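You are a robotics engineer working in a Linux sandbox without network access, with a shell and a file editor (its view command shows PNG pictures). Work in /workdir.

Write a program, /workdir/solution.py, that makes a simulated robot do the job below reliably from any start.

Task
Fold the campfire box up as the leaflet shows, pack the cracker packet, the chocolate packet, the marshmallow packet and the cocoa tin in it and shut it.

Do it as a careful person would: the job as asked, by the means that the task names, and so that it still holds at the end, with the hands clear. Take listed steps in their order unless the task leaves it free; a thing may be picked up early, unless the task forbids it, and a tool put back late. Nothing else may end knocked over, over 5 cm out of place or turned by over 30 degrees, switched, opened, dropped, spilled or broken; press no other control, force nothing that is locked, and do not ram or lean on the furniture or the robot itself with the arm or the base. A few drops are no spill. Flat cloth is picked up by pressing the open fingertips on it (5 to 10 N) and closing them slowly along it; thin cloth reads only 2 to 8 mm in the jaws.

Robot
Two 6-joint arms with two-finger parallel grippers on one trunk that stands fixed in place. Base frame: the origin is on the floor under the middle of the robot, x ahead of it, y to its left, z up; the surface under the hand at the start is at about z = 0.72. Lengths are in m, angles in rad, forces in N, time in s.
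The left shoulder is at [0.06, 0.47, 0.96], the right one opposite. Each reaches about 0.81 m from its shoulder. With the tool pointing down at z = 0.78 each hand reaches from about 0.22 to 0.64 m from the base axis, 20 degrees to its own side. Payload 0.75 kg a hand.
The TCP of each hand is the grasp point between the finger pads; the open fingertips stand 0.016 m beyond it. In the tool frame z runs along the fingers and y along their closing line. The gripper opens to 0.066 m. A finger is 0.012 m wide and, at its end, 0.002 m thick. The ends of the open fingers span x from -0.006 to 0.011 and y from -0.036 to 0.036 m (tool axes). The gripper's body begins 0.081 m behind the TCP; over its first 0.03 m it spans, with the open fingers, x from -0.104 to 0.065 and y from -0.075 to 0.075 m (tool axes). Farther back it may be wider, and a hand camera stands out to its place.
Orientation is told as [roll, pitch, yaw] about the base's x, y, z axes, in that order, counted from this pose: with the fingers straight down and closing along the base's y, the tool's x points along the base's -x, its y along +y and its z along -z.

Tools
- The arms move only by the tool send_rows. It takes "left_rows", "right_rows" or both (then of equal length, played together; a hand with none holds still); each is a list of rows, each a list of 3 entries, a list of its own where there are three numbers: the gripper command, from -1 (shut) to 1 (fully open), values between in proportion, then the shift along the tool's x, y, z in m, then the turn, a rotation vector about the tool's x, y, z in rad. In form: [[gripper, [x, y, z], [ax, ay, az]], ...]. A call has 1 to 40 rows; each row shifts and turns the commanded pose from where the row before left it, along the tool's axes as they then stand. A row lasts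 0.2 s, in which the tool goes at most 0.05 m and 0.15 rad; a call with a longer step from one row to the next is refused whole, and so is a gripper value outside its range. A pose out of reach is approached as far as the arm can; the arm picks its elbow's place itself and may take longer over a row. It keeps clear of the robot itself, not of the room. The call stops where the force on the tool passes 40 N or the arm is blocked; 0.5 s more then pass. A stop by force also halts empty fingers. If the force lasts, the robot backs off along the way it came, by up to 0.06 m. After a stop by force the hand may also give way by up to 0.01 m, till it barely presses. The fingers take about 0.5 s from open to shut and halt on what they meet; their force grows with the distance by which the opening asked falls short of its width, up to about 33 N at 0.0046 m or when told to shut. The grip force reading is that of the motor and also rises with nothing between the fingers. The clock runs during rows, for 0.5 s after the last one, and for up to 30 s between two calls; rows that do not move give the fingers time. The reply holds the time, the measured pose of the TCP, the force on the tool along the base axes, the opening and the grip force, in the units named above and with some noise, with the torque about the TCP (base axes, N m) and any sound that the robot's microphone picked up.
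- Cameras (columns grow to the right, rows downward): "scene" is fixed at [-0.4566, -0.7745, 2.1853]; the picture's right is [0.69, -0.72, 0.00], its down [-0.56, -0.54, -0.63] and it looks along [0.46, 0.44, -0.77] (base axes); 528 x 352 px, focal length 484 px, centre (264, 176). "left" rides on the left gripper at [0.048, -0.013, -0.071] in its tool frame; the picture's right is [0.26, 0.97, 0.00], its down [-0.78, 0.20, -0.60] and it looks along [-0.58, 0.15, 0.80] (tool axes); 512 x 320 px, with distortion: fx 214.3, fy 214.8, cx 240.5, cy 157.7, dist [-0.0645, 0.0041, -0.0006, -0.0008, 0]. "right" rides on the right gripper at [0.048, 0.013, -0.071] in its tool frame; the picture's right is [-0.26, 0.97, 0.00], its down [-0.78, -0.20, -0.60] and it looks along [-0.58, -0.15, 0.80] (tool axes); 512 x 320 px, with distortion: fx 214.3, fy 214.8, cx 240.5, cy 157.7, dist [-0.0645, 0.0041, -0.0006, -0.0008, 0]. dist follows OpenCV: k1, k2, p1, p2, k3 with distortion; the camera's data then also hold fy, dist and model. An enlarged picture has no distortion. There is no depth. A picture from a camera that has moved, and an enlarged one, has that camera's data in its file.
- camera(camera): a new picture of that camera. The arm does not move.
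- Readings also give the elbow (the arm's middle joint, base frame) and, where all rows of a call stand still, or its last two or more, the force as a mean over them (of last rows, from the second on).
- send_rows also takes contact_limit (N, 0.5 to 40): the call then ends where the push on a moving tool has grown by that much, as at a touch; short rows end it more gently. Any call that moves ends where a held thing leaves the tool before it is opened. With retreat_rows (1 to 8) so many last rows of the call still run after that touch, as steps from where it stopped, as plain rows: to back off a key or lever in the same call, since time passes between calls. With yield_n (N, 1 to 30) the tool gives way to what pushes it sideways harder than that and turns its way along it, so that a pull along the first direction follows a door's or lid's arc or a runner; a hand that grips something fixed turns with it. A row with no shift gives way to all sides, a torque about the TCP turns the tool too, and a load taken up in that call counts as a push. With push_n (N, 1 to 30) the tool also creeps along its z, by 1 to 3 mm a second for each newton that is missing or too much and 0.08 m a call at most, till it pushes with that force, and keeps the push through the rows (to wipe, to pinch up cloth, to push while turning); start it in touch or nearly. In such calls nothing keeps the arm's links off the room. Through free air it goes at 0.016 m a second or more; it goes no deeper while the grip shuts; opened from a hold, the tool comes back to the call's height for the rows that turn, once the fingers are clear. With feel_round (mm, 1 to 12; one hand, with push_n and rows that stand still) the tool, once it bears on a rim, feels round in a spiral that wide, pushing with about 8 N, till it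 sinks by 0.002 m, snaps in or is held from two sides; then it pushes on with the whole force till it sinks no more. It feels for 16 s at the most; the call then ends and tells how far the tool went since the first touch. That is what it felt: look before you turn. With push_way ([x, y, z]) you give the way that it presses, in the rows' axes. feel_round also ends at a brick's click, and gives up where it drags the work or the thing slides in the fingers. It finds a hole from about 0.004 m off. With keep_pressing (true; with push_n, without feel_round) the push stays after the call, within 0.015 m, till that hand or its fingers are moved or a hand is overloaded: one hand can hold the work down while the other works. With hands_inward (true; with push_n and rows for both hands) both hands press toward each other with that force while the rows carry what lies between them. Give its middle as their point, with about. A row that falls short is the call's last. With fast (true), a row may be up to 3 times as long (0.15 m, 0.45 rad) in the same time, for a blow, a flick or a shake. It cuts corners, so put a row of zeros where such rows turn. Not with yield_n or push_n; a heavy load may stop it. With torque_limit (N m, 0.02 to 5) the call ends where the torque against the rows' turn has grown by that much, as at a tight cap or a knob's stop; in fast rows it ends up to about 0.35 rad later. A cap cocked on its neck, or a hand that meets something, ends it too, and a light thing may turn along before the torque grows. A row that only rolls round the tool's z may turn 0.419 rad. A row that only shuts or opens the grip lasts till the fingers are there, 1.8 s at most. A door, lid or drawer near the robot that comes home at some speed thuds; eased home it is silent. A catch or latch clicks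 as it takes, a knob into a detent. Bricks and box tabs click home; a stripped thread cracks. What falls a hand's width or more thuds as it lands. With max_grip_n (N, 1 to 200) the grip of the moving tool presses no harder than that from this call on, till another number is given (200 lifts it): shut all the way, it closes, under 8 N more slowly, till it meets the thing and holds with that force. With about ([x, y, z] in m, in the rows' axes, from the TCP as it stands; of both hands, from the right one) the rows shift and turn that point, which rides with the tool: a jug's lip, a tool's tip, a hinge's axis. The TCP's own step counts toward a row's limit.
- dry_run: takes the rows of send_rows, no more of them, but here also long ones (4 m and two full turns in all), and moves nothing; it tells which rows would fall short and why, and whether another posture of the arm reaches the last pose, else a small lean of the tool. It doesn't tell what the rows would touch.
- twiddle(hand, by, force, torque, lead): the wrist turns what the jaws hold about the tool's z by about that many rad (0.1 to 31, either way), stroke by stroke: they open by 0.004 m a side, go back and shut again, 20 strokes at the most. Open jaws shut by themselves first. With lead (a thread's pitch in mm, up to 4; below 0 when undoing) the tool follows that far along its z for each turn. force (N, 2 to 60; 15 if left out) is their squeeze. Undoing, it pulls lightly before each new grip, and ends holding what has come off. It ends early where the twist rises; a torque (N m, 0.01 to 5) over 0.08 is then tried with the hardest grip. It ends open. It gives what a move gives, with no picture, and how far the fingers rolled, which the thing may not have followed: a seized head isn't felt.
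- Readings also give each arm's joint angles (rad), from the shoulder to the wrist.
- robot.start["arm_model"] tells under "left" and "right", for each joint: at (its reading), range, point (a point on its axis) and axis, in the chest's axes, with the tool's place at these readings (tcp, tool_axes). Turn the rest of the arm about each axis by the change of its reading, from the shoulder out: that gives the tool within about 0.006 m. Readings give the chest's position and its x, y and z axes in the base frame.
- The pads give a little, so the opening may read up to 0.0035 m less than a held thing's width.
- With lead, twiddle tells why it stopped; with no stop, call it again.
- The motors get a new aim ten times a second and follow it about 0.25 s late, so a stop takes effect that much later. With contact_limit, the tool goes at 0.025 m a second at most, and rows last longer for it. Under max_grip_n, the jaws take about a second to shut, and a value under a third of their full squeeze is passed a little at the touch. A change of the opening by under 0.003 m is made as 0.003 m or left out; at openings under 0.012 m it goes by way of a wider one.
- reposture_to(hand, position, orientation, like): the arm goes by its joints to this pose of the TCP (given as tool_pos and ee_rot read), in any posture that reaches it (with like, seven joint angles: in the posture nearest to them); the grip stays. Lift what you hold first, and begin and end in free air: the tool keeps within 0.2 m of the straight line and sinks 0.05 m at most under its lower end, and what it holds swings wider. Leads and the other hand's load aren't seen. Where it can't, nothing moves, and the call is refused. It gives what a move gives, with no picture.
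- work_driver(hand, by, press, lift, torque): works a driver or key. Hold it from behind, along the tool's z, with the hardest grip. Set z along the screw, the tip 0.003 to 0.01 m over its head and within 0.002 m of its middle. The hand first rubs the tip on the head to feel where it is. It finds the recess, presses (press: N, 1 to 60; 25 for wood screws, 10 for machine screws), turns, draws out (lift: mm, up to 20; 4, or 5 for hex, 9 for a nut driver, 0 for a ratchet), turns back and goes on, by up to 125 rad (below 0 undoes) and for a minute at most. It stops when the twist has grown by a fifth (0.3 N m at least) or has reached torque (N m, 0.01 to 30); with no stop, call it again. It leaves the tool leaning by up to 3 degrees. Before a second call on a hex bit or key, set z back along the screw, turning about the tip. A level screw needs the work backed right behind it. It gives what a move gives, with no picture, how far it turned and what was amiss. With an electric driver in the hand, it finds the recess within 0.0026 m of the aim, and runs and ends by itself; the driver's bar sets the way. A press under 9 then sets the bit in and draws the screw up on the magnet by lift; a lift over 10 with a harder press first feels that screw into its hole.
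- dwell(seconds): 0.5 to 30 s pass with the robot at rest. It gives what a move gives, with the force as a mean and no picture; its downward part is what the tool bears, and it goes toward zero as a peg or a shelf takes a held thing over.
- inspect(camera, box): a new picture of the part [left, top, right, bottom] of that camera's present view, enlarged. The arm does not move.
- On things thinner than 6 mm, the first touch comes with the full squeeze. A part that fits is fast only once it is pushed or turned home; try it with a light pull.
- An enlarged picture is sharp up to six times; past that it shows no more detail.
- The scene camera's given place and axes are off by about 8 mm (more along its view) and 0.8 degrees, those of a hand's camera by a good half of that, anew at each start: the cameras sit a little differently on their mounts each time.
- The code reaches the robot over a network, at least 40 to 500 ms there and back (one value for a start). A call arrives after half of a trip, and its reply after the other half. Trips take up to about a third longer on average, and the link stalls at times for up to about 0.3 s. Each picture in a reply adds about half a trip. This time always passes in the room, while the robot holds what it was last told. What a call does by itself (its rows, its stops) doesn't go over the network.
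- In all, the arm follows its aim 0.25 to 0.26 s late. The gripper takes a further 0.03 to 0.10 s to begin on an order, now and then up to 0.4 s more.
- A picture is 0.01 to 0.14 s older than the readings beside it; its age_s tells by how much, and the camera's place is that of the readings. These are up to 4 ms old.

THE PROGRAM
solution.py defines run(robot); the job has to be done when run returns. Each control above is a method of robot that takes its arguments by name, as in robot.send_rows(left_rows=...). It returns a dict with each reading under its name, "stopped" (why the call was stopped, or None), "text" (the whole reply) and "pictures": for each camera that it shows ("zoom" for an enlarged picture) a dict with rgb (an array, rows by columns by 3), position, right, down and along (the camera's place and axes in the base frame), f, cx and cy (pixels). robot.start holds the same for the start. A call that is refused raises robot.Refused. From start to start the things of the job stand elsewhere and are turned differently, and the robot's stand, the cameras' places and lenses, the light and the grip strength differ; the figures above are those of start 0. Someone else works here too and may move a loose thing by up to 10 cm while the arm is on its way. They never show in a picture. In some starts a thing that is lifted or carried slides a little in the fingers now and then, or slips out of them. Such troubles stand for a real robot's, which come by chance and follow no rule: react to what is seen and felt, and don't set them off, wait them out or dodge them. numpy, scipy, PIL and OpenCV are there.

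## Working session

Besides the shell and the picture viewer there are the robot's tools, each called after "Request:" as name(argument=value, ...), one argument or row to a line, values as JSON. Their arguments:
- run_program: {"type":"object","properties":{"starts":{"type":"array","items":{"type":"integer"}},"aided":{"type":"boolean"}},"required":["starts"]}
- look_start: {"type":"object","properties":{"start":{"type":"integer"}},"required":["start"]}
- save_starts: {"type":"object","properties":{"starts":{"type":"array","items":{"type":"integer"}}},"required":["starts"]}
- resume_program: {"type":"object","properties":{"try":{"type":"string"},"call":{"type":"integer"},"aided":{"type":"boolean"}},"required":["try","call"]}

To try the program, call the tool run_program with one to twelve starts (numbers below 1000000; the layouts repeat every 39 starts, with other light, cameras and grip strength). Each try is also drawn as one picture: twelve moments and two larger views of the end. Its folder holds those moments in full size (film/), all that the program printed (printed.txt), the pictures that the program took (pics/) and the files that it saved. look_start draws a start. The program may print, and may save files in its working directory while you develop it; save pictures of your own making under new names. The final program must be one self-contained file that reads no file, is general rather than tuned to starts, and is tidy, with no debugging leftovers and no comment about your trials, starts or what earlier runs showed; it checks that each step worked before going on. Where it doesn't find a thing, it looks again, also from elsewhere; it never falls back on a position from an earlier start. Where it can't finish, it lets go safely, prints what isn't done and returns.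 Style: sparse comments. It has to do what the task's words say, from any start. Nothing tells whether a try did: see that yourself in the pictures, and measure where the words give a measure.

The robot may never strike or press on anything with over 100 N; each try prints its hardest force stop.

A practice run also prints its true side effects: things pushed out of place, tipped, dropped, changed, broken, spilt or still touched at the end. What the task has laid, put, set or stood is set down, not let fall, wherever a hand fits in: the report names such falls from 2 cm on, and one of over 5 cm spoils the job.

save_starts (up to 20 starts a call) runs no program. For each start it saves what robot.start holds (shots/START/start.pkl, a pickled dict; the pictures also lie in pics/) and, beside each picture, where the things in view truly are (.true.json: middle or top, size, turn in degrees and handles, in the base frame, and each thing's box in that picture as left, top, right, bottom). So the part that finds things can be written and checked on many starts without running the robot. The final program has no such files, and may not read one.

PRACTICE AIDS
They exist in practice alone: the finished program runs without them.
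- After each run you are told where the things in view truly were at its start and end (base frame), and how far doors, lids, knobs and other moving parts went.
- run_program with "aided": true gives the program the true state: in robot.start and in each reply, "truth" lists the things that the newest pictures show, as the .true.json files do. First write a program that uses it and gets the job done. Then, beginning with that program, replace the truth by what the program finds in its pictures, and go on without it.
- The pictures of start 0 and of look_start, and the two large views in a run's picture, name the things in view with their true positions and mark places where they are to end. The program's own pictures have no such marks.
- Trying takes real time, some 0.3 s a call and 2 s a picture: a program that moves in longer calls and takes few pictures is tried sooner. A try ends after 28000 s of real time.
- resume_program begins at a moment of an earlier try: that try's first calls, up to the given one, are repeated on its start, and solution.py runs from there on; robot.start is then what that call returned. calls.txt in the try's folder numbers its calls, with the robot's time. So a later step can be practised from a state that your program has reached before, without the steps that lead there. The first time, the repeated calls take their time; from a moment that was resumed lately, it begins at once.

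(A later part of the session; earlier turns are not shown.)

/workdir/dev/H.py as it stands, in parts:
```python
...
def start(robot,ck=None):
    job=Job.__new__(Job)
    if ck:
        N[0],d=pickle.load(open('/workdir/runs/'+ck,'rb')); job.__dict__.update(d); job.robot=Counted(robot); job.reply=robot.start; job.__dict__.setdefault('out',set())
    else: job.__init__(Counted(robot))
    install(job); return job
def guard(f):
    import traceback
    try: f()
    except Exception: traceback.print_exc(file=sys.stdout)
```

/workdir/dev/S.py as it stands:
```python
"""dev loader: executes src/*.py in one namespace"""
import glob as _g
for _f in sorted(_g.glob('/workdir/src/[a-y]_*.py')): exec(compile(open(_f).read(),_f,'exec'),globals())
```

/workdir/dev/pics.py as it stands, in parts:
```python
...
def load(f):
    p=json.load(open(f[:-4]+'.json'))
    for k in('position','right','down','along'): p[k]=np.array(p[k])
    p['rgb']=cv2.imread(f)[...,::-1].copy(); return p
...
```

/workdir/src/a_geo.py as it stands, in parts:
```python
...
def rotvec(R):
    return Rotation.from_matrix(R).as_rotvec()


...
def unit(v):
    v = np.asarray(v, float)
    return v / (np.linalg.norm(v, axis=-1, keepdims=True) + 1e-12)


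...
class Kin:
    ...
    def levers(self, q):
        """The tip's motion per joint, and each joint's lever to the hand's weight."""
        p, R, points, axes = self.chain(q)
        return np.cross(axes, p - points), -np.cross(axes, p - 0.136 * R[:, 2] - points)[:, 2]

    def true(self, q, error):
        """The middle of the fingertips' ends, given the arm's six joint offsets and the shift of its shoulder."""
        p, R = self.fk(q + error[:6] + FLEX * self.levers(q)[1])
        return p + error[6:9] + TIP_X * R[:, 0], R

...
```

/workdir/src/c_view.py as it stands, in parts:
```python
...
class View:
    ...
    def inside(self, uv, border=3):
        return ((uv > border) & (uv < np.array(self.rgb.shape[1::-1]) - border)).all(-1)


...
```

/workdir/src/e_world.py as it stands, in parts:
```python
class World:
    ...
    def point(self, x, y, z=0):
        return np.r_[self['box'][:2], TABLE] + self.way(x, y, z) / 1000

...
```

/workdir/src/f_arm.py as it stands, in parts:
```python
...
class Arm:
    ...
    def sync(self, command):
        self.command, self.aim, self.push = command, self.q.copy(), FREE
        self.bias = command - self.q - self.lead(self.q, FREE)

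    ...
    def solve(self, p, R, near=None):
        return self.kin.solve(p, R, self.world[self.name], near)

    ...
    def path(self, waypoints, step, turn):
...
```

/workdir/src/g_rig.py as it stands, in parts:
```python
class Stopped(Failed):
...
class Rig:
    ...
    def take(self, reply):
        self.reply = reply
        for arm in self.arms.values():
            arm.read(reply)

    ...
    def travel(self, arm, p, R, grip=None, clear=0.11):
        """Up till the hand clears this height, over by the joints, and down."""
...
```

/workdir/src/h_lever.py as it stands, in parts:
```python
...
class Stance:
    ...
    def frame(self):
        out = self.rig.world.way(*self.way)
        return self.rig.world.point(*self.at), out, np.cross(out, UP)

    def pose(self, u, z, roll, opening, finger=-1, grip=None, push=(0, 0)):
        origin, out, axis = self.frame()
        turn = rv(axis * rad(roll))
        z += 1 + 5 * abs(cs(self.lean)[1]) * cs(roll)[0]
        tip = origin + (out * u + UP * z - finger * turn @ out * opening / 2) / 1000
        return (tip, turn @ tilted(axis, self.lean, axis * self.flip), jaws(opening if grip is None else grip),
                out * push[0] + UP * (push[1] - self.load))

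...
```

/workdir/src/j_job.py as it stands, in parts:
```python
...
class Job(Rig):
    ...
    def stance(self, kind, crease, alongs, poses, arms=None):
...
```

```bash
cd /workdir; dev/o | head -215 | cut -c1-170
```

```text
#36 93 travel:fold r[-114 -59 28] e[-2.2 -3.9 -2.7] F[0 -2 3] o66  b[3 0 -0]  
  VIEW 37 right ok n86 0.99  |  b[4 -1 -0]
#38 95 fold r[-113 -58 28] e[-0.8 -3.3 -2.9] F[-3 -6 2] o66  b[4 -1 -0]  
#39 96 seat r A[-11.0 7.5 -3.9] B[54.8 3.0] o66.0 S0 F[-1 2 2] T0.10  b[4 -1 -0]  
#40 97 seat r A[-11.0 5.3 -3.9] B[54.9 0.8] o66.0 S0 F[4 -9 14] T0.42  b[4 -1 -0]  
#41 99 seat r A[-10.6 4.8 -3.5] B[55.1 0.7] o65.8 S0 F[1 -4 26] T0.95  b[4 -1 -0]  
#42 100 seat r A[-10.7 4.3 -3.2] B[55.0 0.7] o65.8 S0 F[2 -8 21] T0.61  b[4 -1 -0]  
#43 100 seat r A[-10.6 3.7 -2.4] B[55.1 1.0] o65.8 S0 F[3 -7 20] T-0.77  b[4 -1 -0]  
#44 102 turn r A[-10.2 3.5 -2.2] B[50.1 1.2] o60.4 S6 F[4 -7 21] T-0.72  b[4 -1 -0]  
#45 103 turn r A[-10.2 3.4 -1.9] B[49.9 1.4] o60.1 S12 F[7 -10 24] T-0.69  b[4 -1 -0]  
#46 104 turn r A[-10.3 3.6 5.5] B[49.2 9.4] o59.8 S11 F[5 -9 22] T-0.93 ls=10 b[4 -1 -0]  
#47 106 turn r A[-10.6 3.7 13.4] B[47.0 17.4] o59.2 S11 F[6 -9 24] T-0.95 ls=19 b[4 -1 -0]  
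#48 108 turn r A[-7.7 3.9 21.8] B[44.2 24.6] o55.9 S9 F[4 -6 22] T-0.57 ls=28 b[4 -1 -0]  
#49 110 turn r A[-7.2 4.0 29.5] B[36.2 28.5] o49.9 S0 F[7 -7 22] T-0.57 ls=9 b[4 -1 -0]  
#50 112 withdraw r[-98 -59 41] e[-2.1 -3.2 -4.3] F[-1 -2 -5] o49 ls=9 b[4 -1 -0]  
#51 115 travel:fold r[-111 -56 58] e[-1.1 -0.8 -2.9] F[4 9 -3] o66 ls=9 b[4 -1 -0]  
  VIEW 52 right ok n142 0.99 ls=7 | ls=9 b[5 -2 0]
#53 117 fold r[-112 -57 54] e[-0.0 -1.5 -1.9] F[-0 2 2] o66 ls=9 b[5 -2 0]  
#54 120 seat r A[-10.8 5.8 0.1] B[55.0 5.9] o65.8 S0 F[0 -3 4] T0.11 ls=9 b[5 -2 0]  
#55 121 seat r A[-12.8 3.7 0.0] B[52.7 3.7] o65.5 S0 F[5 -9 11] T-0.39 ls=9 b[6 2 0]  
#56 122 seat r A[-12.9 3.8 -0.3] B[52.8 3.5] o65.7 S0 F[-1 5 20] T-0.54 ls=9 b[6 3 0]  
#57 123 turn r A[-12.2 3.6 -0.3] B[47.8 3.4] o60.0 S6 F[3 -4 19] T-0.66 ls=9 b[6 3 0]  
#58 124 turn r A[-12.2 3.5 0.3] B[47.5 3.8] o59.7 S12 F[5 -4 22] T-0.49 ls=10 b[6 3 0]  
#59 126 turn r A[-12.3 3.5 7.9] B[46.4 11.6] o59.2 S10 F[3 -5 21] T-0.74 ls=19 b[6 3 0]  
#60 127 turn r A[-12.5 3.7 15.5] B[43.6 19.3] o58.3 S11 F[4 -7 23] T-0.90 ls=28 b[6 3 0]  
#61 129 turn r A[-10.3 3.8 23.7] B[40.4 26.1] o55.4 S8 F[7 -8 24] T-0.85 ls=37 b[6 3 0]  
#62 130 turn r A[-7.2 4.0 31.6] B[37.0 31.2] o51.9 S5 F[7 -9 25] T-0.77 ls=44 b[6 3 0]  
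#63 132 turn r A[-1.6 4.3 40.4] B[33.9 34.5] o46.6 S8 F[7 -6 25] T-0.30 ls=50 b[6 3 0]  
#64 133 turn r A[-2.8 4.3 40.6] B[32.5 34.5] o46.4 S12 F[14 -14 29] T-0.74 ls=50 b[8 3 0]  
#65 134 turn r A[-3.0 4.6 46.2] B[29.1 38.1] o46.4 S11 F[10 -11 22] T-0.56 ls=56 b[8 3 0]  
#66 136 let_go r A[-2.8 5.0 45.0] B[29.8 37.6] o46.2 S11 F[-5 6 9] T-0.08 ls=54 b[8 3 0]  
#67 140 let_go r A[-3.6 3.9 2.9] B[62.1 7.2] o65.8 S0 F[-3 7 4] T-0.06 ls=27 b[8 3 0]  
#68 142 let_go r A[-2.7 11.0 3.0] B[63.0 14.5] o65.8 S0 F[-2 4 -5] T-0.08 ls=27 b[8 3 0]  
#69 144 travel:fold r[-109 -58 54] e[-1.1 -3.1 -6.6] F[-1 -3 -1] o66 ls=27 b[8 3 0]  
  VIEW 70 right ok n125 0.99 ls=26 | ls=27 b[3 -0 0]
#71 147 fold r[-109 -57 53] e[-1.2 -2.1 -3.3] F[-4 -8 3] o66 ls=27 b[3 -0 0]  
#72 149 seat r A[-15.8 5.7 0.1] B[50.0 5.8] o65.8 S0 F[1 -2 2] T0.08 ls=27 b[3 -0 0]  
#73 150 seat r A[-16.7 3.9 -0.1] B[48.8 3.8] o65.5 S0 F[4 -9 12] T-0.28 ls=27 b[4 1 0]  
#74 151 seat r A[-16.6 3.6 -0.1] B[48.9 3.4] o65.5 S0 F[1 -1 21] T-0.85 ls=27 b[4 1 0]  
#75 153 turn r A[-16.5 3.4 0.0] B[43.3 3.4] o59.8 S4 F[3 -4 19] T-0.46 ls=27 b[4 1 0]  
#76 154 turn r A[-16.6 3.4 0.2] B[42.9 3.6] o59.5 S12 F[5 -8 25] T-0.72 ls=28 b[4 1 0]  
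#77 156 turn r A[-15.3 3.7 8.3] B[40.5 11.9] o56.4 S8 F[2 -5 21] T-0.50 ls=39 b[4 1 0]  
#78 157 turn r A[-12.9 4.0 15.5] B[37.7 18.1] o52.5 S4 F[5 -9 22] T-0.75 ls=49 b[4 1 0]  
#79 159 turn r A[-11.5 4.0 23.8] B[33.4 23.7] o49.0 S5 F[7 -10 24] T-0.72 ls=59 b[4 1 0]  
#80 160 turn r A[-9.2 4.2 31.7] B[28.9 27.6] o44.7 S3 F[9 -10 24] T-0.61 ls=69 b[4 1 0]  
#81 162 turn r A[-4.4 13.2 38.7] B[20.0 32.7] o31.3 S8 F[-1 0 11] T-0.02 ls=73 b[11 3 0] ERR stopped in row 4 (right hand): the force on the tool passed its limit at 40 N
#82 164 withdraw r[-78 -51 68] e[-1.1 1.5 -0.5] F[0 -0 -5] o38 ls=46 b[32 8 2 t11]  
#83 165 travel:fold r[-78 -52 74] e[-0.8 1.2 -0.8] F[-0 0 -5] o38 ls=45 b[33 7 2 t12]  
#86 178 travel:fold r[-97 -54 60] e[0.8 1.1 -0.6] F[5 8 -3] o66 fw=1 ls=37 b[29 5 2]  
  VIEW 87 right ok n45 1.00 ls=31 | fw=1 ls=37 b[2 3 0]
#88 180 fold r[-105 -55 56] e[0.7 0.0 -0.4] F[-4 -7 1] o66 fw=1 ls=37 rbe=1 b[2 3 0]  
#89 182 seat r A[-19.3 9.5 -0.2] B[46.2 9.3] o65.5 S0 F[-0 -0 3] T0.12 fw=1 ls=37 rbe=1 b[2 3 0]  
#90 183 seat r A[-18.9 3.8 -0.1] B[46.4 3.7] o65.3 S0 F[2 -3 8] T-0.04 fw=1 ls=37 rbe=1 b[2 3 0]  
#91 184 seat r A[-19.2 3.5 -0.1] B[46.2 3.4] o65.4 S0 F[1 2 18] T-0.65 fw=1 ls=37 rbe=1 b[3 4 0]  
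#92 186 turn r A[-18.5 3.7 0.1] B[39.7 3.8] o58.2 S1 F[4 -6 19] T-0.71 ls=37 rbe=1 b[2 4 0]  
#93 187 turn r A[-17.6 3.4 0.1] B[34.6 3.6] o52.2 S3 F[3 -6 20] T-0.55 ls=46 rbe=1 b[2 4 0]  
#94 188 turn r A[-17.6 3.3 0.1] B[28.1 3.4] o45.7 S2 F[4 -6 20] T-0.63 ls=55 rbe=1 b[2 4 0]  
#95 189 turn r A[-17.6 3.5 -0.0] B[21.4 3.5] o39.0 S3 F[4 -6 20] T-0.55 ls=64 rbe=1 b[2 4 0]  
#96 190 turn r A[-17.1 3.5 0.0] B[15.9 3.5] o33.0 S2 F[4 -8 22] T-0.60 ls=71 rbe=1 b[2 4 0]  
#97 191 turn r A[-17.3 3.5 -0.1] B[9.7 3.4] o27.0 S2 F[4 -5 22] T-0.56 ls=78 rbe=1 b[2 4 0]  
#98 192 turn r A[-17.3 3.5 -0.0] B[4.8 3.4] o22.1 S6 F[5 -7 23] T-0.50 ls=83 rbe=1 b[2 4 0]  
#99 193 turn r A[-17.3 3.4 0.2] B[4.3 3.4] o21.6 S11 F[6 -9 24] T-0.60 ls=85 rbe=1 b[2 4 0]  
#100 195 turn r A[-17.2 3.7 7.8] B[3.0 6.5] o20.4 S11 F[4 -6 22] T-0.58 ls=97 rbe=1 b[2 4 0]  
#101 197 turn r A[-17.5 3.5 15.7] B[1.0 8.7] o19.2 S10 F[7 -9 24] T-0.54 ls=107 rbe=1 b[2 4 0]  
#102 198 turn r A[-17.4 3.9 23.7] B[-1.9 10.7] o16.9 S9 F[8 -9 23] T-0.45 ls=120 rbe=1 b[2 4 0]  
#103 200 turn r A[-15.0 4.0 31.4] B[-4.0 10.7] o13.0 S6 F[9 -9 25] T-0.38 ls=125 rbe=1 b[3 4 0]  
#104 202 turn r A[-12.3 4.4 40.1] B[-5.9 9.8] o8.4 S9 F[11 -12 26] T-0.19 lbe=-2 lfe=-2 ls=135 rbe=1 b[3 4 0]  
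#105 203 let_go r A[-7.9 5.2 39.1] B[-5.0 7.5] o3.7 S3 F[-0 -0 2] T-0.10 lbe=-1 lfe=-1 ls=123 rbe=1 b[7 5 1] ERR stopped in row 1 (right hand): the held thing left the to
#106 205 withdraw r[-60 -51 56] e[2.7 1.0 3.7] F[1 1 -4] o10 bw=-1 lbe=-1 lfe=-1 ls=103 rbe=1 b[31 9 2 t11]  
#107 206 travel:fold r[-59 -50 70] e[4.0 1.7 4.7] F[8 8 -1] o10 bw=-1 lbe=-1 lfe=-1 ls=99 rbe=1 b[32 9 1 t15]  
#109 211 travel:fold r[-93 -54 61] e[1.1 0.6 -0.6] F[6 7 -4] o66 lbe=-1 lfe=-1 ls=74 rfe=1 b[28 7 2]  
  VIEW 110 right ok n44 1.00 ls=74 | lbe=-1 lfe=-1 ls=74 rfe=1 b[4 1 1]
CHECKPOINT s1 110
#112 222 travel:shift r[-112 0 73] e[0.5 0.5 0.0] F[-2 -6 2] o30 lbe=-1 lfe=-1 ls=74 b[4 1 1]  
#113 224 shift r[-101 -0 33] e[-0.5 -0.3 -0.4] F[-4 -7 3] o30 lbe=-1 lfe=-1 ls=74 b[4 1 1]  
#114 226 shift r[-100 2 34] e[0.5 2.3 -0.1] F[-2 -6 3] o2 lbe=-1 lfe=-1 ls=74 b[4 1 1]  
#115 229 shift r[-162 -42 33] e[0.4 -0.1 -0.4] F[1 2 5] o2 lbe=-1 lfe=-1 ls=74 b[-57 -36 5]  
#116 230 withdraw r[-170 -41 77] e[0.3 2.0 -0.6] F[3 7 -4] o27 lbe=-1 lfe=-1 ls=74 b[-57 -36 5]  
  VIEW 117 right ok n89 1.00 ls=74 | lbe=-1 lfe=-1 ls=74 b[4 -4 1]
CHECKPOINT s1b 117
#118 234 travel:fold r[113 -56 31] e[1.0 -1.2 0.1] F[2 1 3] o66 lbe=-1 lfe=-1 ls=74 rbe=1 rfe=1 b[4 -4 1]  
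  VIEW 119 right ok n103 0.96 ls=74 | lbe=-1 lfe=-1 ls=74 rbe=1 rfe=1 b[4 -2 1]
#120 236 fold r[113 -55 29] e[0.6 -0.1 -2.2] F[10 7 -6] o66 lbe=-1 lfe=-1 ls=74 rbe=1 rfe=1 b[4 -2 1]  
#121 237 seat r A[-12.0 8.3 -4.1] B[53.8 3.5] o66.0 S0 F[-10 8 2] T0.33 lbe=-1 lfe=-1 ls=74 rbe=1 rfe=1 b[4 -2 1]  
#122 238 seat r A[-10.1 5.4 -4.0] B[55.3 0.9] o65.5 S0 F[-3 2 6] T0.05 lbe=-1 lfe=-1 ls=74 rbe=1 rfe=1 b[4 -2 1]  
#123 240 seat r A[-10.0 4.4 -3.5] B[55.7 0.4] o65.8 S0 F[8 -6 17] T0.25 lbe=-1 lfe=-1 ls=74 rbe=1 rfe=1 b[4 -2 1]  
#124 240 seat r A[-10.5 3.9 -2.7] B[55.4 0.8] o66.0 S1 F[13 -10 5] T-0.11 lbe=-1 lfe=-1 ls=74 rbe=1 rfe=1 b[4 -2 1]  
#125 242 seat r A[-12.1 3.2 -2.4] B[53.9 0.4] o66.0 S0 F[11 -8 11] T-0.25 lbe=-1 lfe=-1 ls=74 rbe=1 rfe=1 b[3 -2 -0]  
#126 243 seat r A[-12.7 3.3 -2.5] B[52.5 0.4] o65.3 S0 F[3 -2 17] T-0.48 lbe=-1 lfe=-1 ls=74 rbe=1 rfe=1 b[3 -2 -0]  
#127 244 seat r A[-13.4 3.3 -2.5] B[51.8 0.4] o65.3 S0 F[12 -9 15] T-0.69 lbe=-1 lfe=-1 ls=74 rbe=1 rfe=1 b[2 -3 -0]  
#128 244 seat r A[-13.5 3.3 -2.5] B[51.8 0.4] o65.4 S0 F[5 -4 15] T-0.47 lbe=-1 lfe=-1 ls=74 rbe=1 rfe=1 b[2 -3 -0]  
#129 245 turn r A[-13.5 3.1 -2.0] B[46.9 0.9] o60.4 S7 F[12 -8 15] T-0.88 lbe=-1 lfe=-1 ls=74 rbe=1 rfe=1 rs=1 b[1 -3 -0]  
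#130 251 turn r A[-14.9 3.2 -2.1] B[43.9 1.0] o58.8 S12 F[10 -7 16] T-0.71 lbe=-1 lfe=-1 ls=74 rbe=1 rfe=1 b[-1 -3 -0]  
#131 253 turn r A[-15.2 3.4 5.0] B[43.1 8.5] o58.5 S11 F[11 -7 15] T-0.96 lbe=-1 lfe=-1 ls=74 rbe=1 rfe=1 rs=9 b[-0 -4 -1]  
#132 254 turn r A[-15.5 3.6 12.3] B[35.3 14.6] o52.0 S0 F[8 -6 18] T-0.75 lbe=-1 lfe=-1 ls=74 rbe=1 rfe=1 b[-2 -4 -1]  
#133 257 withdraw r[98 -59 39] e[0.9 0.9 -0.9] F[8 8 -5] o53 lbe=-1 lfe=-1 ls=74 rbe=1 rfe=1 b[-3 -4 -1]  
#134 260 travel:fold r[110 -54 61] e[-0.0 0.7 -0.4] F[-10 -8 2] o66 lbe=-1 lfe=-1 ls=74 rbe=1 rfe=1 b[-3 -4 -1]  
  VIEW 135 right ok n104 0.99 ls=74 rs=2 | lbe=-1 lfe=-1 ls=74 rbe=1 rfe=1 b[4 1 0]
#136 262 fold r[112 -54 31] e[0.2 0.7 -0.2] F[2 1 2] o66 lbe=-1 lfe=-1 ls=74 rbe=1 rfe=1 b[4 1 0]  
#137 264 seat r A[-12.6 8.7 -4.1] B[53.2 3.9] o66.0 S0 F[-9 7 2] T0.31 lbe=-1 lfe=-1 ls=74 rbe=1 rfe=1 b[4 1 0]  
#138 265 seat r A[-11.1 5.3 -4.1] B[54.2 0.6] o65.5 S0 F[-11 8 5] T0.23 lbe=-1 lfe=-1 ls=74 rbe=1 rfe=1 b[4 1 0]  
#139 266 seat r A[-10.7 4.8 -3.9] B[55.0 0.3] o65.8 S0 F[-3 0 18] T0.60 lbe=-1 lfe=-1 ls=74 rbe=1 rfe=1 b[4 1 0]  
#140 267 seat r A[-11.2 4.0 -2.9] B[54.7 0.7] o66.0 S0 F[11 -9 5] T-0.09 lbe=-1 lfe=-1 ls=74 rbe=1 rfe=1 b[4 1 0]  
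#141 268 seat r A[-11.5 3.3 -2.4] B[53.9 0.5] o65.5 S0 F[12 -8 11] T-0.54 lbe=-1 lfe=-1 ls=74 rbe=1 rfe=1 b[4 1 0]  
#142 270 seat r A[-12.7 3.1 -2.4] B[52.5 0.4] o65.3 S0 F[6 -4 16] T-0.58 lbe=-1 lfe=-1 ls=74 rbe=1 rfe=1 b[3 1 0]  
#143 270 seat r A[-13.2 3.1 -2.4] B[52.2 0.3] o65.4 S0 F[10 -7 16] T-0.69 lbe=-1 lfe=-1 ls=74 rbe=1 rfe=1 b[3 1 0]  
#144 271 seat r A[-13.3 3.1 -2.4] B[52.1 0.3] o65.4 S0 F[9 -6 15] T-0.72 lbe=-1 lfe=-1 ls=74 rbe=1 rfe=1 b[3 1 0]  
#145 272 turn r A[-12.4 3.3 -2.4] B[46.9 0.8] o59.4 S6 F[10 -9 17] T-0.91 lbe=-1 lfe=-1 ls=74 rbe=1 rfe=1 b[2 -0 -1]  
#146 274 turn r A[-13.2 3.3 -2.4] B[42.5 1.0] o55.8 S12 F[3 -1 16] T-0.37 lbe=-1 lfe=-1 ls=74 rbe=1 b[-1 -1 -1]  
#147 276 turn r A[-13.2 3.4 5.0] B[40.6 8.1] o54.0 S11 F[10 -7 16] T-0.90 lbe=-1 lfe=-1 ls=74 rbe=1 rs=7 b[-2 -1 -2]  
#148 278 turn r A[-13.8 3.7 12.5] B[33.0 14.1] o48.0 S0 F[7 -7 16] T-0.64 lbe=-1 lfe=-1 ls=74 rbe=1 b[-3 -1 -2]  
#149 280 withdraw r[97 -58 39] e[0.5 1.2 -0.1] F[6 7 -5] o49 lbe=-1 lfe=-1 ls=74 rbe=1 b[-3 -1 -2]  
#150 283 travel:fold r[109 -29 61] e[-0.2 0.6 -0.2] F[-10 -8 2] o66 lfe=-1 ls=74 rbe=1 b[-3 -1 -2]  
  VIEW 151 right ok n99 0.99 ls=74 | lfe=-1 ls=74 rbe=1 b[4 1 0]
#152 286 fold r[112 -29 31] e[-0.4 1.1 0.4] F[2 1 2] o66 lfe=-1 ls=74 rbe=1 b[4 1 0]  
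#153 287 seat r A[-12.5 8.9 -3.9] B[53.3 4.4] o66.0 S0 F[-9 9 2] T0.34 lfe=-1 ls=74 rbe=1 b[4 1 0]  
#154 288 seat r A[-11.0 5.3 -3.9] B[54.5 0.8] o65.7 S0 F[-9 9 6] T0.26 lfe=-1 ls=74 rbe=1 b[4 1 0]  
#155 290 seat r A[-10.4 4.6 -3.7] B[55.0 0.4] o65.5 S0 F[4 -4 18] T0.37 lfe=-1 ls=74 rbe=1 b[4 1 0]  
#156 291 seat r A[-11.3 3.9 -2.8] B[54.6 0.7] o66.0 S0 F[12 -10 5] T-0.06 lfe=-1 ls=74 rbe=1 b[4 1 0]  
#157 292 seat r A[-11.9 3.2 -2.4] B[54.0 0.5] o66.0 S0 F[11 -12 10] T-0.35 lfe=-1 ls=74 rbe=1 b[3 -0 0]  
#158 293 seat r A[-12.2 3.2 -2.4] B[53.0 0.4] o65.3 S0 F[6 -5 19] T-0.37 lfe=-1 ls=74 rbe=1 b[3 -0 0]  
#159 294 turn r A[-12.5 3.3 -2.6] B[46.7 0.6] o59.2 S3 F[11 -9 14] T-0.81 lfe=-1 ls=73 rbe=1 b[1 -2 0]  
#160 296 turn r A[-12.4 3.3 -2.7] B[43.5 0.6] o55.9 S12 F[8 -5 16] T-0.41 lfe=-1 ls=73 rbe=1 b[-2 -2 -1]  
#161 297 turn r A[-12.8 3.6 4.7] B[41.3 8.1] o54.3 S12 F[9 -8 16] T-0.86 lfe=-1 ls=73 rbe=1 rs=8 b[-3 -2 -1]  
#162 299 turn r A[-12.8 3.4 12.0] B[35.4 13.7] o49.3 S0 F[8 -7 16] T-0.62 lfe=-1 ls=73 rbe=1 b[-5 -2 -2]  
#163 302 withdraw r[99 -34 39] e[0.5 1.2 -0.5] F[6 7 -5] o50 lbe=-1 lfe=-1 ls=73 rbe=1 b[-6 -2 -2]  
#164 304 travel:fold r[110 1 61] e[-0.1 1.2 0.1] F[-9 -11 2] o66 lbe=-1 ls=73 rbe=1 b[-6 -2 -2]  
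  VIEW 165 right ok n92 0.99 ls=74 | lbe=-1 ls=73 rbe=1 b[4 0 -0]
#166 307 fold r[113 1 31] e[0.7 0.8 0.4] F[2 2 2] o66 lbe=-1 ls=73 rbe=1 b[4 0 -0]  
#167 308 seat r A[-13.1 8.7 -3.9] B[52.2 4.2] o65.5 S0 F[-9 9 2] T0.32 lbe=-1 ls=73 rbe=1 b[4 0 -0]  
#168 309 seat r A[-11.4 5.0 -3.6] B[53.8 0.8] o65.3 S0 F[-10 11 6] T0.27 lbe=-1 ls=73 rbe=1 b[4 0 -0]  
#169 311 seat r A[-11.1 4.5 -3.7] B[54.0 0.3] o65.3 S0 F[3 -4 18] T0.36 lbe=-1 ls=73 rbe=1 b[4 0 -0]  
#170 312 seat r A[-11.8 4.0 -2.9] B[53.9 0.7] o65.8 S1 F[10 -11 6] T0.00 lbe=-1 ls=73 rbe=1 b[4 0 -0]  
#171 313 seat r A[-12.3 3.6 -2.5] B[52.7 0.8] o65.0 S0 F[8 -9 11] T-0.45 lbe=-1 ls=73 rbe=1 b[4 0 -0]  
#172 314 seat r A[-12.7 3.4 -2.5] B[52.2 0.6] o65.0 S0 F[7 -8 17] T-0.69 lbe=-1 ls=73 rbe=1 b[3 0 -0]  
#173 315 seat r A[-12.9 3.3 -2.4] B[52.0 0.5] o65.0 S0 F[6 -6 16] T-0.59 lbe=-1 ls=73 rbe=1 b[3 0 -0]  
#174 316 seat r A[-13.0 3.3 -2.4] B[51.9 0.5] o65.0 S0 F[5 -4 16] T-0.61 lbe=-1 ls=73 rbe=1 b[3 -1 -0]  
#175 317 turn r A[-13.7 3.5 -2.3] B[46.6 1.0] o60.3 S8 F[10 -10 15] T-0.82 lbe=-1 ls=73 rbe=1 b[1 -2 -0]  
#176 323 turn r A[-13.3 3.4 -2.3] B[45.0 1.0] o58.3 S12 F[10 -10 16] T-0.88 lbe=-1 ls=73 rbe=1 b[-0 -2 -0]  
#177 324 turn r A[-13.9 3.5 5.1] B[43.8 8.7] o58.0 S11 F[9 -9 15] T-0.95 lbe=-1 ls=73 rbe=1 rs=9 b[-0 -2 -0]  
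#178 326 turn r A[-13.9 4.1 12.3] B[36.9 15.1] o52.0 S0 F[6 -7 17] T-0.72 lbe=-1 ls=73 rbe=1 b[-2 -2 -1]  
#179 328 withdraw r[98 -2 40] e[-0.6 2.0 -0.6] F[8 9 -5] o53 lbe=-1 ls=73 rbe=1 b[-3 -4 -1]  
#180 330 travel:fold r[110 -0 60] e[0.2 -0.2 -0.6] F[-8 -9 2] o66 lbe=-1 ls=73 rbe=1 b[-3 -4 -1]  
  VIEW 181 right ok n92 0.99 ls=74 | lbe=-1 ls=73 rbe=1 b[5 0 -0]
#182 333 fold r[112 1 30] e[-0.2 0.8 -1.2] F[1 1 3] o66 lbe=-1 ls=73 rbe=1 b[5 0 -0]  
#183 334 seat r A[-13.1 8.4 -3.9] B[52.8 3.9] o66.0 S0 F[-8 9 2] T0.30 lbe=-1 ls=73 rbe=1 b[5 0 -0]  
#184 336 seat r A[-11.5 5.2 -3.7] B[53.8 1.0] o65.5 S0 F[-10 11 7] T0.32 lbe=-1 ls=73 rbe=1 b[5 0 -0]  
#185 337 seat r A[-11.5 4.8 -3.8] B[53.9 0.5] o65.5 S0 F[1 -1 18] T0.49 lbe=-1 ls=73 rbe=1 b[5 0 -0]  
#186 338 seat r A[-12.1 4.2 -2.9] B[53.8 0.8] o66.0 S1 F[8 -9 6] T0.05 lbe=-1 ls=73 rbe=1 b[5 0 -0]  
#187 339 seat r A[-12.2 3.6 -2.4] B[53.2 0.8] o65.5 S0 F[10 -10 10] T-0.44 lbe=-1 ls=73 rbe=1 b[5 0 -0]  
#188 340 seat r A[-12.7 3.2 -2.3] B[52.6 0.6] o65.3 S0 F[4 -3 20] T-0.60 lbe=-1 ls=73 rbe=1 b[4 0 -0]  
#189 341 turn r A[-12.6 3.4 -2.3] B[47.5 1.0] o60.1 S5 F[11 -10 14] T-0.84 lbe=-1 ls=73 rbe=1 b[2 -1 -0]  
#190 347 turn r A[-12.7 3.4 -2.4] B[45.2 0.9] o58.0 S12 F[9 -10 16] T-0.89 lbe=-1 ls=73 rbe=1 b[-0 -1 -0]  
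#191 349 turn r A[-13.3 3.6 4.6] B[44.3 8.3] o57.8 S11 F[9 -10 16] T-0.92 lbe=-1 ls=73 rbe=1 rs=9 b[-0 -1 -0]  
#192 350 turn r A[-13.2 3.9 12.4] B[41.4 16.0] o55.9 S12 F[9 -8 17] T-0.98 lbe=-1 ls=73 rbe=1 rs=17 b[-2 -2 -1]  
#193 352 turn r A[-13.0 4.2 20.2] B[34.6 21.7] o50.8 S0 F[5 -7 20] T-0.72 lbe=-1 ls=73 rbe=1 rs=2 b[-2 -2 -1]  
#194 354 withdraw r[95 -3 42] e[-0.6 1.4 -1.3] F[6 8 -6] o52 lbe=-1 ls=73 rbe=1 rs=2 b[-2 -2 -1]  
#195 357 travel:fold r[110 -0 60] e[0.5 0.0 -1.0] F[-8 -10 1] o66 lbe=-1 ls=73 rbe=1 rs=2 b[-2 -2 -1]  
  VIEW 196 right ok n94 1.00 ls=74 rs=2 | lbe=-1 ls=73 rbe=1 rs=2 b[4 -1 -0]
#197 359 fold r[112 -1 30] e[0.3 -0.5 -0.5] F[2 1 2] o66 lbe=-1 ls=73 rbe=1 rs=2 b[4 -1 -0]  
#198 361 seat r A[-13.3 8.4 -3.7] B[52.5 4.2] o66.0 S0 F[-8 8 2] T0.25 lbe=-1 ls=73 rbe=1 rs=2 b[4 -1 -0]  
#199 362 seat r A[-10.4 5.2 -3.7] B[54.8 1.0] o65.4 S0 F[-3 2 7] T0.07 lbe=-1 ls=73 rbe=1 rs=2 b[4 -1 -0]  
#200 363 seat r A[-10.5 4.6 -3.6] B[55.2 0.5] o65.8 S0 F[5 -7 17] T0.41 lbe=-1 ls=73 rbe=1 rs=2 b[4 -1 -0]  
#201 364 seat r A[-10.8 4.0 -2.8] B[55.1 0.8] o66.0 S0 F[10 -11 6] T-0.03 lbe=-1 ls=73 rbe=1 rs=2 b[4 -1 -0]  
#202 365 seat r A[-12.0 3.6 -2.4] B[53.8 0.9] o65.8 S0 F[10 -12 11] T-0.43 lbe=-1 ls=73 rbe=1 rs=2 b[3 -1 -0]  
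#203 366 seat r A[-12.1 3.3 -2.4] B[53.3 0.6] o65.4 S0 F[8 -9 20] T-0.80 lbe=-1 ls=73 rbe=1 rs=2 b[3 -1 -0]  
#204 368 turn r A[-12.2 3.4 -2.6] B[47.4 0.8] o59.7 S5 F[10 -10 15] T-0.87 lbe=-1 ls=73 rbe=1 rs=2 b[3 -2 -0]  
#205 368 turn r A[-12.4 3.6 -2.6] B[45.4 1.0] o57.8 S12 F[9 -11 16] T-0.81 lbe=-1 ls=73 rbe=1 rs=2 b[1 -2 -1]  
#206 370 turn r A[-12.4 3.6 4.5] B[43.4 7.9] o55.9 S12 F[7 -9 16] T-0.86 lbe=-1 ls=73 rbe=1 rs=11 b[-1 -3 -1]  
#207 372 turn r A[-12.4 3.9 12.1] B[40.5 15.2] o54.1 S11 F[8 -7 16] T-0.87 lbe=-1 ls=73 rbe=1 rs=18 b[-2 -4 -1]  
#208 374 turn r A[-11.2 4.2 20.3] B[35.9 21.6] o50.3 S5 F[4 -2 17] T-0.40 lbe=-1 ls=73 rbe=1 rs=24 b[-5 -3 -1]  
#209 376 turn r A[-8.8 4.3 28.0] B[29.6 24.7] o43.5 S0 F[4 -4 19] T-0.46 lbe=-1 ls=73 rbe=1 rs=8 b[-5 -3 -2]  
#210 379 withdraw r[92 -4 43] e[-0.3 1.3 -1.1] F[4 7 -5] o45 lbe=-1 ls=73 rbe=1 rs=8 b[-6 -3 -2]  
#211 382 travel:fold r[109 0 60] e[-0.5 0.3 -0.9] F[-8 -9 2] o66 lbe=-1 ls=73 rbe=1 rs=8 b[-6 -3 -2]  
  VIEW 212 right ok n90 0.99 ls=74 rs=10 | lbe=-1 ls=73 rbe=1 rs=8 b[3 1 -0]
#213 384 fold r[111 1 55] e[-0.4 1.0 -1.4] F[7 10 -4] o66 lbe=-1 ls=73 rbe=1 rs=8 b[3 1 -0]  
#214 386 seat r A[-15.3 6.0 -0.3] B[50.7 5.7] o66.0 S0 F[-5 5 2] T0.00 lbe=-1 ls=73 rbe=1 rs=8 b[3 1 -0]  
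#215 387 seat r A[-11.5 3.9 -0.1] B[54.5 3.8] o66.0 S0 F[-7 8 5] T-0.07 lbe=-1 ls=73 rbe=1 rs=8 b[4 1 -0]  
#216 389 seat r A[-11.2 3.5 -0.1] B[54.6 3.4] o65.8 S0 F[6 -7 16] T-0.88 lbe=-1 ls=73 rbe=1 rs=8 b[4 1 -0]  
#217 390 seat r A[-11.1 3.4 -0.2] B[54.4 3.2] o65.5 S0 F[5 -7 18] T-0.69 lbe=-1 ls=73 rbe=1 rs=8 b[4 1 -0]  
#218 391 turn r A[-11.2 3.4 -0.3] B[48.2 3.0] o59.4 S4 F[7 -9 8] T-0.42 lbe=-1 ls=73 rbe=1 rs=8 b[3 0 -0]  
#219 393 turn r A[-10.5 3.6 -0.0] B[44.4 3.5] o54.9 S9 F[9 -10 13] T-0.68 lbe=-1 ls=73 rbe=1 rs=8 b[0 -0 -0]  
#220 394 turn r A[-10.4 3.4 -0.3] B[42.4 3.1] o52.8 S12 F[9 -9 14] T-0.52 lbe=-1 ls=73 rbe=1 rs=8 b[-2 -1 -1]  
#221 395 turn r A[-10.3 3.5 7.2] B[40.1 9.9] o50.8 S12 F[8 -10 15] T-0.72 lbe=-1 ls=73 rbe=1 rs=16 b[-4 -1 -1]  
#222 397 turn r A[-10.4 3.9 15.1] B[36.9 16.7] o49.0 S10 F[7 -8 18] T-0.80 lbe=-1 ls=73 rbe=1 rs=24 b[-6 -1 -1]  
#223 399 turn r A[-10.6 4.0 22.8] B[34.4 22.9] o48.8 S10 F[7 -7 20] T-0.78 lbe=-1 ls=73 rbe=1 rs=32 b[-6 -1 -1]  
#224 400 turn r A[-9.0 4.5 30.7] B[31.3 28.4] o46.9 S12 F[4 -3 22] T-0.79 lbe=-1 ls=73 rbe=1 rs=39 b[-6 -1 -1]  
#225 402 turn r A[-9.6 4.4 38.7] B[27.0 33.6] o46.9 S12 F[1 3 35] T-0.98 lbe=-1 ls=73 rbe=1 rs=47 b[-6 -1 -1]  
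#226 403 turn r A[-9.8 4.4 44.8] B[23.5 37.5] o46.9 S12 F[-2 4 32] T-0.90 lbe=-1 ls=73 rbe=1 rs=53 b[-6 -1 -1]  
#227 404 let_go r A[-9.6 4.8 44.9] B[23.6 37.9] o46.9 S11 F[-2 8 19] T-0.56 lbe=-1 ls=73 rbe=1 rs=53 b[-6 -1 -1]  
#228 409 let_go r A[-12.6 3.8 2.9] B[53.3 7.1] o66.0 S0 F[-7 10 13] T-0.25 lbe=-1 ls=73 rbe=1 rs=25 b[-6 -0 -1]  
#229 411 let_go r A[-13.3 13.2 3.2] B[52.6 16.8] o66.0 S0 F[6 -7 -6] T-0.01 lbe=-1 ls=73 rbe=1 rs=25 b[-6 1 -1]  
#230 412 travel:fold r[106 1 61] e[0.2 0.7 -0.4] F[-6 -9 1] o66 lbe=-1 ls=73 rbe=1 rs=25 b[-6 1 -1]  
  VIEW 231 right ok n87 0.99 ls=74 rs=22 | lbe=-1 ls=73 rbe=1 rs=25 b[4 1 -0]
#232 415 fold r[110 1 56] e[0.8 0.5 -0.5] F[7 10 -4] o66 lbe=-1 ls=73 rbe=1 rs=25 b[4 1 -0]  
#233 417 seat r A[-15.5 9.4 0.0] B[50.5 9.4] o66.0 S0 F[0 0 3] T-0.15 lbe=-1 ls=73 rbe=1 rs=25 b[4 1 -0]  
#234 418 seat r A[-16.7 3.8 -0.2] B[49.3 3.5] o66.0 S0 F[-5 9 7] T-0.20 lbe=-1 ls=73 rbe=1 rs=25 b[4 1 -0]  
#235 419 seat r A[-16.7 3.6 -0.3] B[49.1 3.3] o65.8 S0 F[0 -0 17] T-0.50 lbe=-1 ls=73 rbe=1 rs=25 b[4 1 -0]  
#236 420 seat r A[-16.6 3.5 -0.1] B[49.1 3.4] o65.7 S0 F[2 -2 19] T-0.67 lbe=-1 ls=73 rbe=1 rs=25 b[4 1 -0]  
#237 421 turn r A[-16.2 3.6 -0.1] B[43.6 3.5] o59.8 S6 F[7 -9 8] T-0.55 lbe=-1 ls=73 rbe=1 rs=26 b[4 1 -0]  
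#238 423 turn r A[-13.7 3.4 -0.0] B[39.3 3.4] o53.1 S4 F[8 -8 12] T-0.69 lbe=-1 ls=73 rbe=1 rs=26 b[1 0 -0]  
#239 424 turn r A[-11.6 3.5 -0.0] B[35.5 3.5] o47.1 S6 F[9 -10 14] T-0.64 lbe=-1 ls=73 rbe=1 rs=29 b[-2 -0 -1]  
#240 425 turn r A[-11.3 3.6 -0.3] B[30.2 3.4] o41.5 S7 F[9 -9 15] T-0.65 lbe=-1 ls=73 rbe=1 rs=36 b[-4 -1 -1]  
#241 426 turn r A[-11.3 3.6 -0.3] B[23.9 3.4] o35.2 S4 F[9 -9 15] T-0.73 lbe=-1 ls=73 rbe=1 rs=45 b[-4 -1 -1]  
#242 427 turn r A[-11.2 3.5 -0.1] B[18.3 3.4] o29.5 S5 F[8 -7 17] T-0.67 lbe=-1 ls=73 rbe=1 rs=53 b[-5 -1 -1]  
#243 428 turn r A[-11.1 3.8 -0.2] B[12.1 3.7] o23.2 S4 F[8 -8 16] T-0.65 lbe=-1 ls=73 rbe=1 rs=61 b[-5 -1 -1]  
#244 429 turn r A[-11.1 3.5 -0.4] B[6.2 3.4] o17.3 S2 F[9 -7 16] T-0.50 lbe=-1 ls=73 rbe=1 rs=68 b[-5 -1 -1]  
#245 430 turn r A[-11.2 3.6 -0.3] B[-0.3 3.6] o10.9 S2 F[6 -3 17] T-0.33 lbe=-1 ls=73 rbe=1 rs=75 b[-5 -1 -1]  
#246 432 turn r A[-12.1 3.4 -0.5] B[-4.0 3.3] o8.1 S3 F[4 -3 18] T-0.27 lbe=-1 ls=73 rbe=1 rs=79 b[-6 -1 -1]  
#247 433 let_go r A[-12.9 3.3 -0.8] B[-6.0 3.2] o6.9 S3 F[-6 10 30] T-0.15 lbe=-1 ls=73 rbe=1 rs=80 b[-7 -1 -1]  
#248 438 let_go r A[-16.9 3.4 2.3] B[49.1 6.1] o66.0 S1 F[-8 11 14] T-0.27 lbe=-1 ls=73 rbe=1 rs=44 b[-10 2 -0]  
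#249 440 let_go r A[-16.4 14.0 3.2] B[49.0 17.6] o65.5 S0 F[5 -9 -4] T-0.04 lbe=-1 ls=73 rbe=1 rs=44 b[-10 3 -0]  
#250 442 travel:fold r[100 1 60] e[-0.5 1.0 -1.2] F[-5 -7 1] o66 lbe=-1 ls=73 rbe=1 rs=44 b[-10 3 -0]  
  VIEW 251 right ok n80 1.00 ls=74 rs=42 | lbe=-1 ls=73 rbe=1 rs=44 b[5 -0 1]
#252 444 fold r[100 2 56] e[-0.1 1.8 -0.5] F[6 11 -4] o66 lbe=-1 ls=73 rbe=1 rs=44 b[5 -0 1]  
```

View /workdir/start0/pics/000_scene.png

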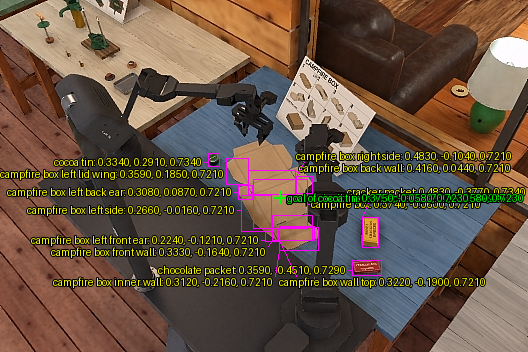

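```bash
cd /workdir
cat dev/sub.py dev/vis.py dev/mont.py; python3 - <<'E'
import json
t=json.load(open('/workdir/shots/2/pics/000_scene.true.json')) if 0 else None
import glob
print(glob.glob('/workdir/shots/2/*'), glob.glob('/workdir/shots/2/pics/*'))
E
ls runs/044_start2 runs/044_start2/film
```

```text
def sub(f,a,b):
    f='/workdir/'+f; s=open(f).read(); assert s.count(a)==1,(f,a,s.count(a)); open(f,'w').write(s.replace(a,b))
def between(f,a,b,new):
    f='/workdir/'+f; s=open(f).read(); i=s.index(a); k=s.index(b,i+1) if b else len(s); open(f,'w').write(s[:i]+new+s[k:])
import cv2,numpy as np
def overlay(v,k=1):
    im=cv2.resize(v.rgb.astype('u1'),None,fx=k,fy=k,interpolation=cv2.INTER_CUBIC) if k!=1 else v.rgb.astype('u1').copy()
    if hasattr(v,'trace'):
        uv,n,idx,off,sg,sight=v.trace
        for u,o,s in zip(uv,off,sight):
            cv2.circle(im,tuple((u*k+(k-1)/2).round().astype(int).tolist()),1,(0,255,0) if abs(o)<2.5 else (255,0,0) if s else (255,255,0),-1)
    return im
def sheet(ims,cols=3,f='/tmp/m.png',labels=None):
    h=max(i.shape[0] for i in ims); w=max(i.shape[1] for i in ims); W=np.zeros((h*-(-len(ims)//cols),w*cols,3),'u1')
    for k,i in enumerate(ims):
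        y,x=h*(k//cols),w*(k%cols); W[y:y+i.shape[0],x:x+i.shape[1]]=i
        if labels: cv2.putText(W,str(labels[k]),(x+4,y+14),0,0.45,(255,255,0))
    cv2.imwrite(f,W[...,::-1])
#!/usr/bin/env python3
import sys,glob,os
from PIL import Image, ImageDraw
a=sys.argv[1:]
runs=sorted(glob.glob('/workdir/runs/*'),key=lambda p:int(os.path.basename(p).split('_')[0]))
d='/workdir/runs/%03d_start%s'%(int(a[0].split('_')[0]),a[0].split('_')[1]) if '_' in a[0] else runs[-1] if a[0]=='-' else [r for r in runs if int(os.path.basename(r).split('_')[0])==int(a[0])][0]
pat=a[1] if len(a)>1 else 'pics/*.png'
cols=int(a[2]) if len(a)>2 else 3
fs=[]
for p in pat.split(','): fs+=sorted(glob.glob(d+'/'+p))
fs=[f for f in fs if not os.path.basename(f).startswith('000_')]
if len(a)>3: fs=eval('fs['+a[3]+']')
sc=float(a[4]) if len(a)>4 else 1
ims=[Image.open(f).convert('RGB') for f in fs]
ims=[m.resize((int(m.width*sc),int(m.height*sc))) for m in ims]
w=max(m.width for m in ims);h=max(m.height for m in ims)
W=Image.new('RGB',(w*cols,h*((len(ims)+cols-1)//cols)))
for i,m in enumerate(ims):
    ImageDraw.Draw(m).text((3,3),os.path.basename(fs[i]),fill=(255,255,0))
    W.paste(m,(w*(i%cols),h*(i//cols)))
W.save('/tmp/m.png'); print(d,len(fs),W.size)
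['/workdir/shots/2/start.pkl', '/workdir/shots/2/pics'] ['/workdir/shots/2/pics/000_scene.png', '/workdir/shots/2/pics/000_left.json', '/workdir/shots/2/pics/000_left.png', '/workdir/shots/2/pics/000_scene.json', '/workdir/shots/2/pics/000_scene.true.json', '/workdir/shots/2/pics/000_right.true.json', '/workdir/shots/2/pics/000_right.png', '/workdir/shots/2/pics/000_left.true.json', '/workdir/shots/2/pics/000_right.json']
runs/044_start2:
calls.txt
ck_s1.pkl
ck_s1b.pkl
ck_s2.pkl
film
film.png
out.txt
ov
pics
printed.txt
solution.py

runs/044_start2/film:
00_89s.png
01_106s.png
02_120s.png
03_142s.png
04_174s.png
05_206s.png
06_234s.png
07_281s.png
08_328s.png
09_386s.png
10_430s.png
11_479s.png
```

```bash
cd /workdir; sed -n '234,240p' runs/044_start2/calls.txt | cut -c1-400; python3 - <<'E'
import sys,pickle; sys.path.insert(0,'/workdir/dev')
from H import *
n,d=pickle.load(open('/workdir/runs/044_start2/ck_s1b.pkl','rb'))
j=Job.__new__(Job); j.__dict__.update(d)
np.set_printoptions(precision=3,suppress=True)
for box in ([0.40,-0.09,0],[0.33,-0.095,-0.15],[0.35,-0.2,0]):
    j.world.x[j.world.at['box']]=box
    h=-12
    poses = lambda s: ([s.pose(h, 55, 0, 66)] + [s.pose(h, 3, roll, 66) for roll in (-4, 15, 30)]+ [s.pose(h, 3, 46, 50), s.pose(h, 3, 46, 8), s.pose(h, 3, 20, 25)])
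    for cr in (('side',1),('side',-1)):
      try:
        s=j.stance(Lever,cr,(0,30,-30,55,-55),poses)
        q=s.arm.solve(*s.pose(h,3,-2,66)[:2]); m=s.arm.kin.levers(q)[0]
        print(box,cr,s.arm.name,s.at,s.lean,s.flip,q,'lead',m@[0,0,-34]/STIFFNESS, 'dz',(m.T@(m@[0,0,-34]/STIFFNESS)))
      except Failed as e: print(box,cr,e)
E
```

```text
234 417.7 s send_rows
235 419.1 s send_rows
236 420.0 s send_rows
237 421.0 s send_rows
238 423.0 s send_rows
239 424.2 s send_rows
240 425.2 s send_rows
[0.4, -0.09, 0] ('side', 1) right [ 91.5 -55.    0. ] 0 1 [ 0.645  1.029  0.976 -0.023  1.102 -0.95 ] lead [ 0.     0.048  0.032  0.003  0.004 -0.   ] dz [-0.019 -0.014 -0.036]
[0.4, -0.09, 0] ('side', -1) right [-91.5 -30.    0. ] 0 -1 [ 1.045  0.62   1.836 -0.094  0.606 -0.503] lead [ 0.     0.037  0.024  0.005  0.009 -0.   ] dz [-0.011 -0.018 -0.021]
[0.33, -0.095, -0.15] ('side', 1) right [91.5  0.   0. ] 0 1 [ 0.773  0.905  1.233 -0.013  0.962 -0.679] lead [ 0.     0.045  0.03   0.001  0.005 -0.   ] dz [-0.017 -0.016 -0.032]
[0.33, -0.095, -0.15] ('side', -1) no pose within reach
[0.35, -0.2, 0] ('side', 1) right [91.5  0.   0. ] 0 1 [ 0.614  0.793  1.466 -0.021  0.849 -0.988] lead [ 0.     0.042  0.027  0.002  0.004 -0.   ] dz [-0.018 -0.012 -0.027]
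[0.35, -0.2, 0] ('side', -1) no pose within reach
```

```bash
cd /workdir; cat > solution.py <<'E'
import sys,os; sys.path.insert(0,'/workdir/dev')
from H import *
LOG=[]
def run(robot):
    j=start(robot,'042_start2/ck_drag.pkl'); guard(lambda:job(j)); pickle.dump(LOG,open('log.pkl','wb'))
def raw(j,arm,cmd,tag,n=3,**k):
    rows=[]; c0=arm.command
    for t in np.arange(1,n+1)/n:
        p0,R0=arm.kin.fk(arm.command); arm.command=c0+(cmd-c0)*t; p1,R1=arm.kin.fk(arm.command)
        rows.append([-1.0,(R0.T@(p1-p0-TIP*(R1[:,2]-R0[:,2]))).tolist(),rotvec(R0.T@R1).tolist()])
    rows+=[[-1.0,[0,0,0],[0,0,0]]]*3
    j.take(j.robot.send_rows(**{arm.name+'_rows':rows},**k))
    LOG.append((tag,arm.q.copy(),arm.command.copy(),arm.force,arm.torque,j.reply['stopped']))
    if j.reply['stopped']: raise Stopped(j.reply['stopped'])
def job(j):
    arm=j.arms['right']
    for name,spot in (('far',(80,-40)),('near',(-80,-40))):
        p=j.world.point(*spot,4); out=unit((p-arm.kin.S)*[1,1,0]); R=frame(-UP,-out)
        j.travel(arm,p+UP*0.03,R,-1,0.05)
        base=lambda q:q+arm.kin.levers(q)[1]*[0,-38,-37,-30,-65,0]/1000
        # free hysteresis
        for d in (0.02,0,-0.02,0,0.02,0):
            raw(j,arm,base(arm.solve(p+UP*0.03+out*d,R)),name+' free r%.2f'%d)
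        for d in (0.06,0.03,0.01):
            raw(j,arm,base(arm.solve(p+UP*d,R)),name+' free z%.2f'%d)
        q=arm.solve(p,R); m=arm.kin.levers(q)[0]
        try:
            for F in (0,4,8,12,16,20,24,28,24,16,8,16):
                raw(j,arm,base(q)+m@[0,0,-F]/STIFFNESS,name+' press %d'%F)
            ax=np.cross(out,UP)
            for F in (8,16,26):
                for a in (0,4,8,4,0,-4,0):
                    q=arm.solve(p,rv(ax*rad(a))@R); m=arm.kin.levers(q)[0]
                    raw(j,arm,base(q)+m@[0,0,-F]/STIFFNESS,name+' pitch %d %d'%(F,a))
        except Stopped as e: print(e); arm.sync(arm.q.copy()); j.unsure.add(arm)
        raw(j,arm,base(arm.solve(p+UP*0.03,R)),name+' up',6); arm.sync(arm.command)
E
```

```text
(no output)
```

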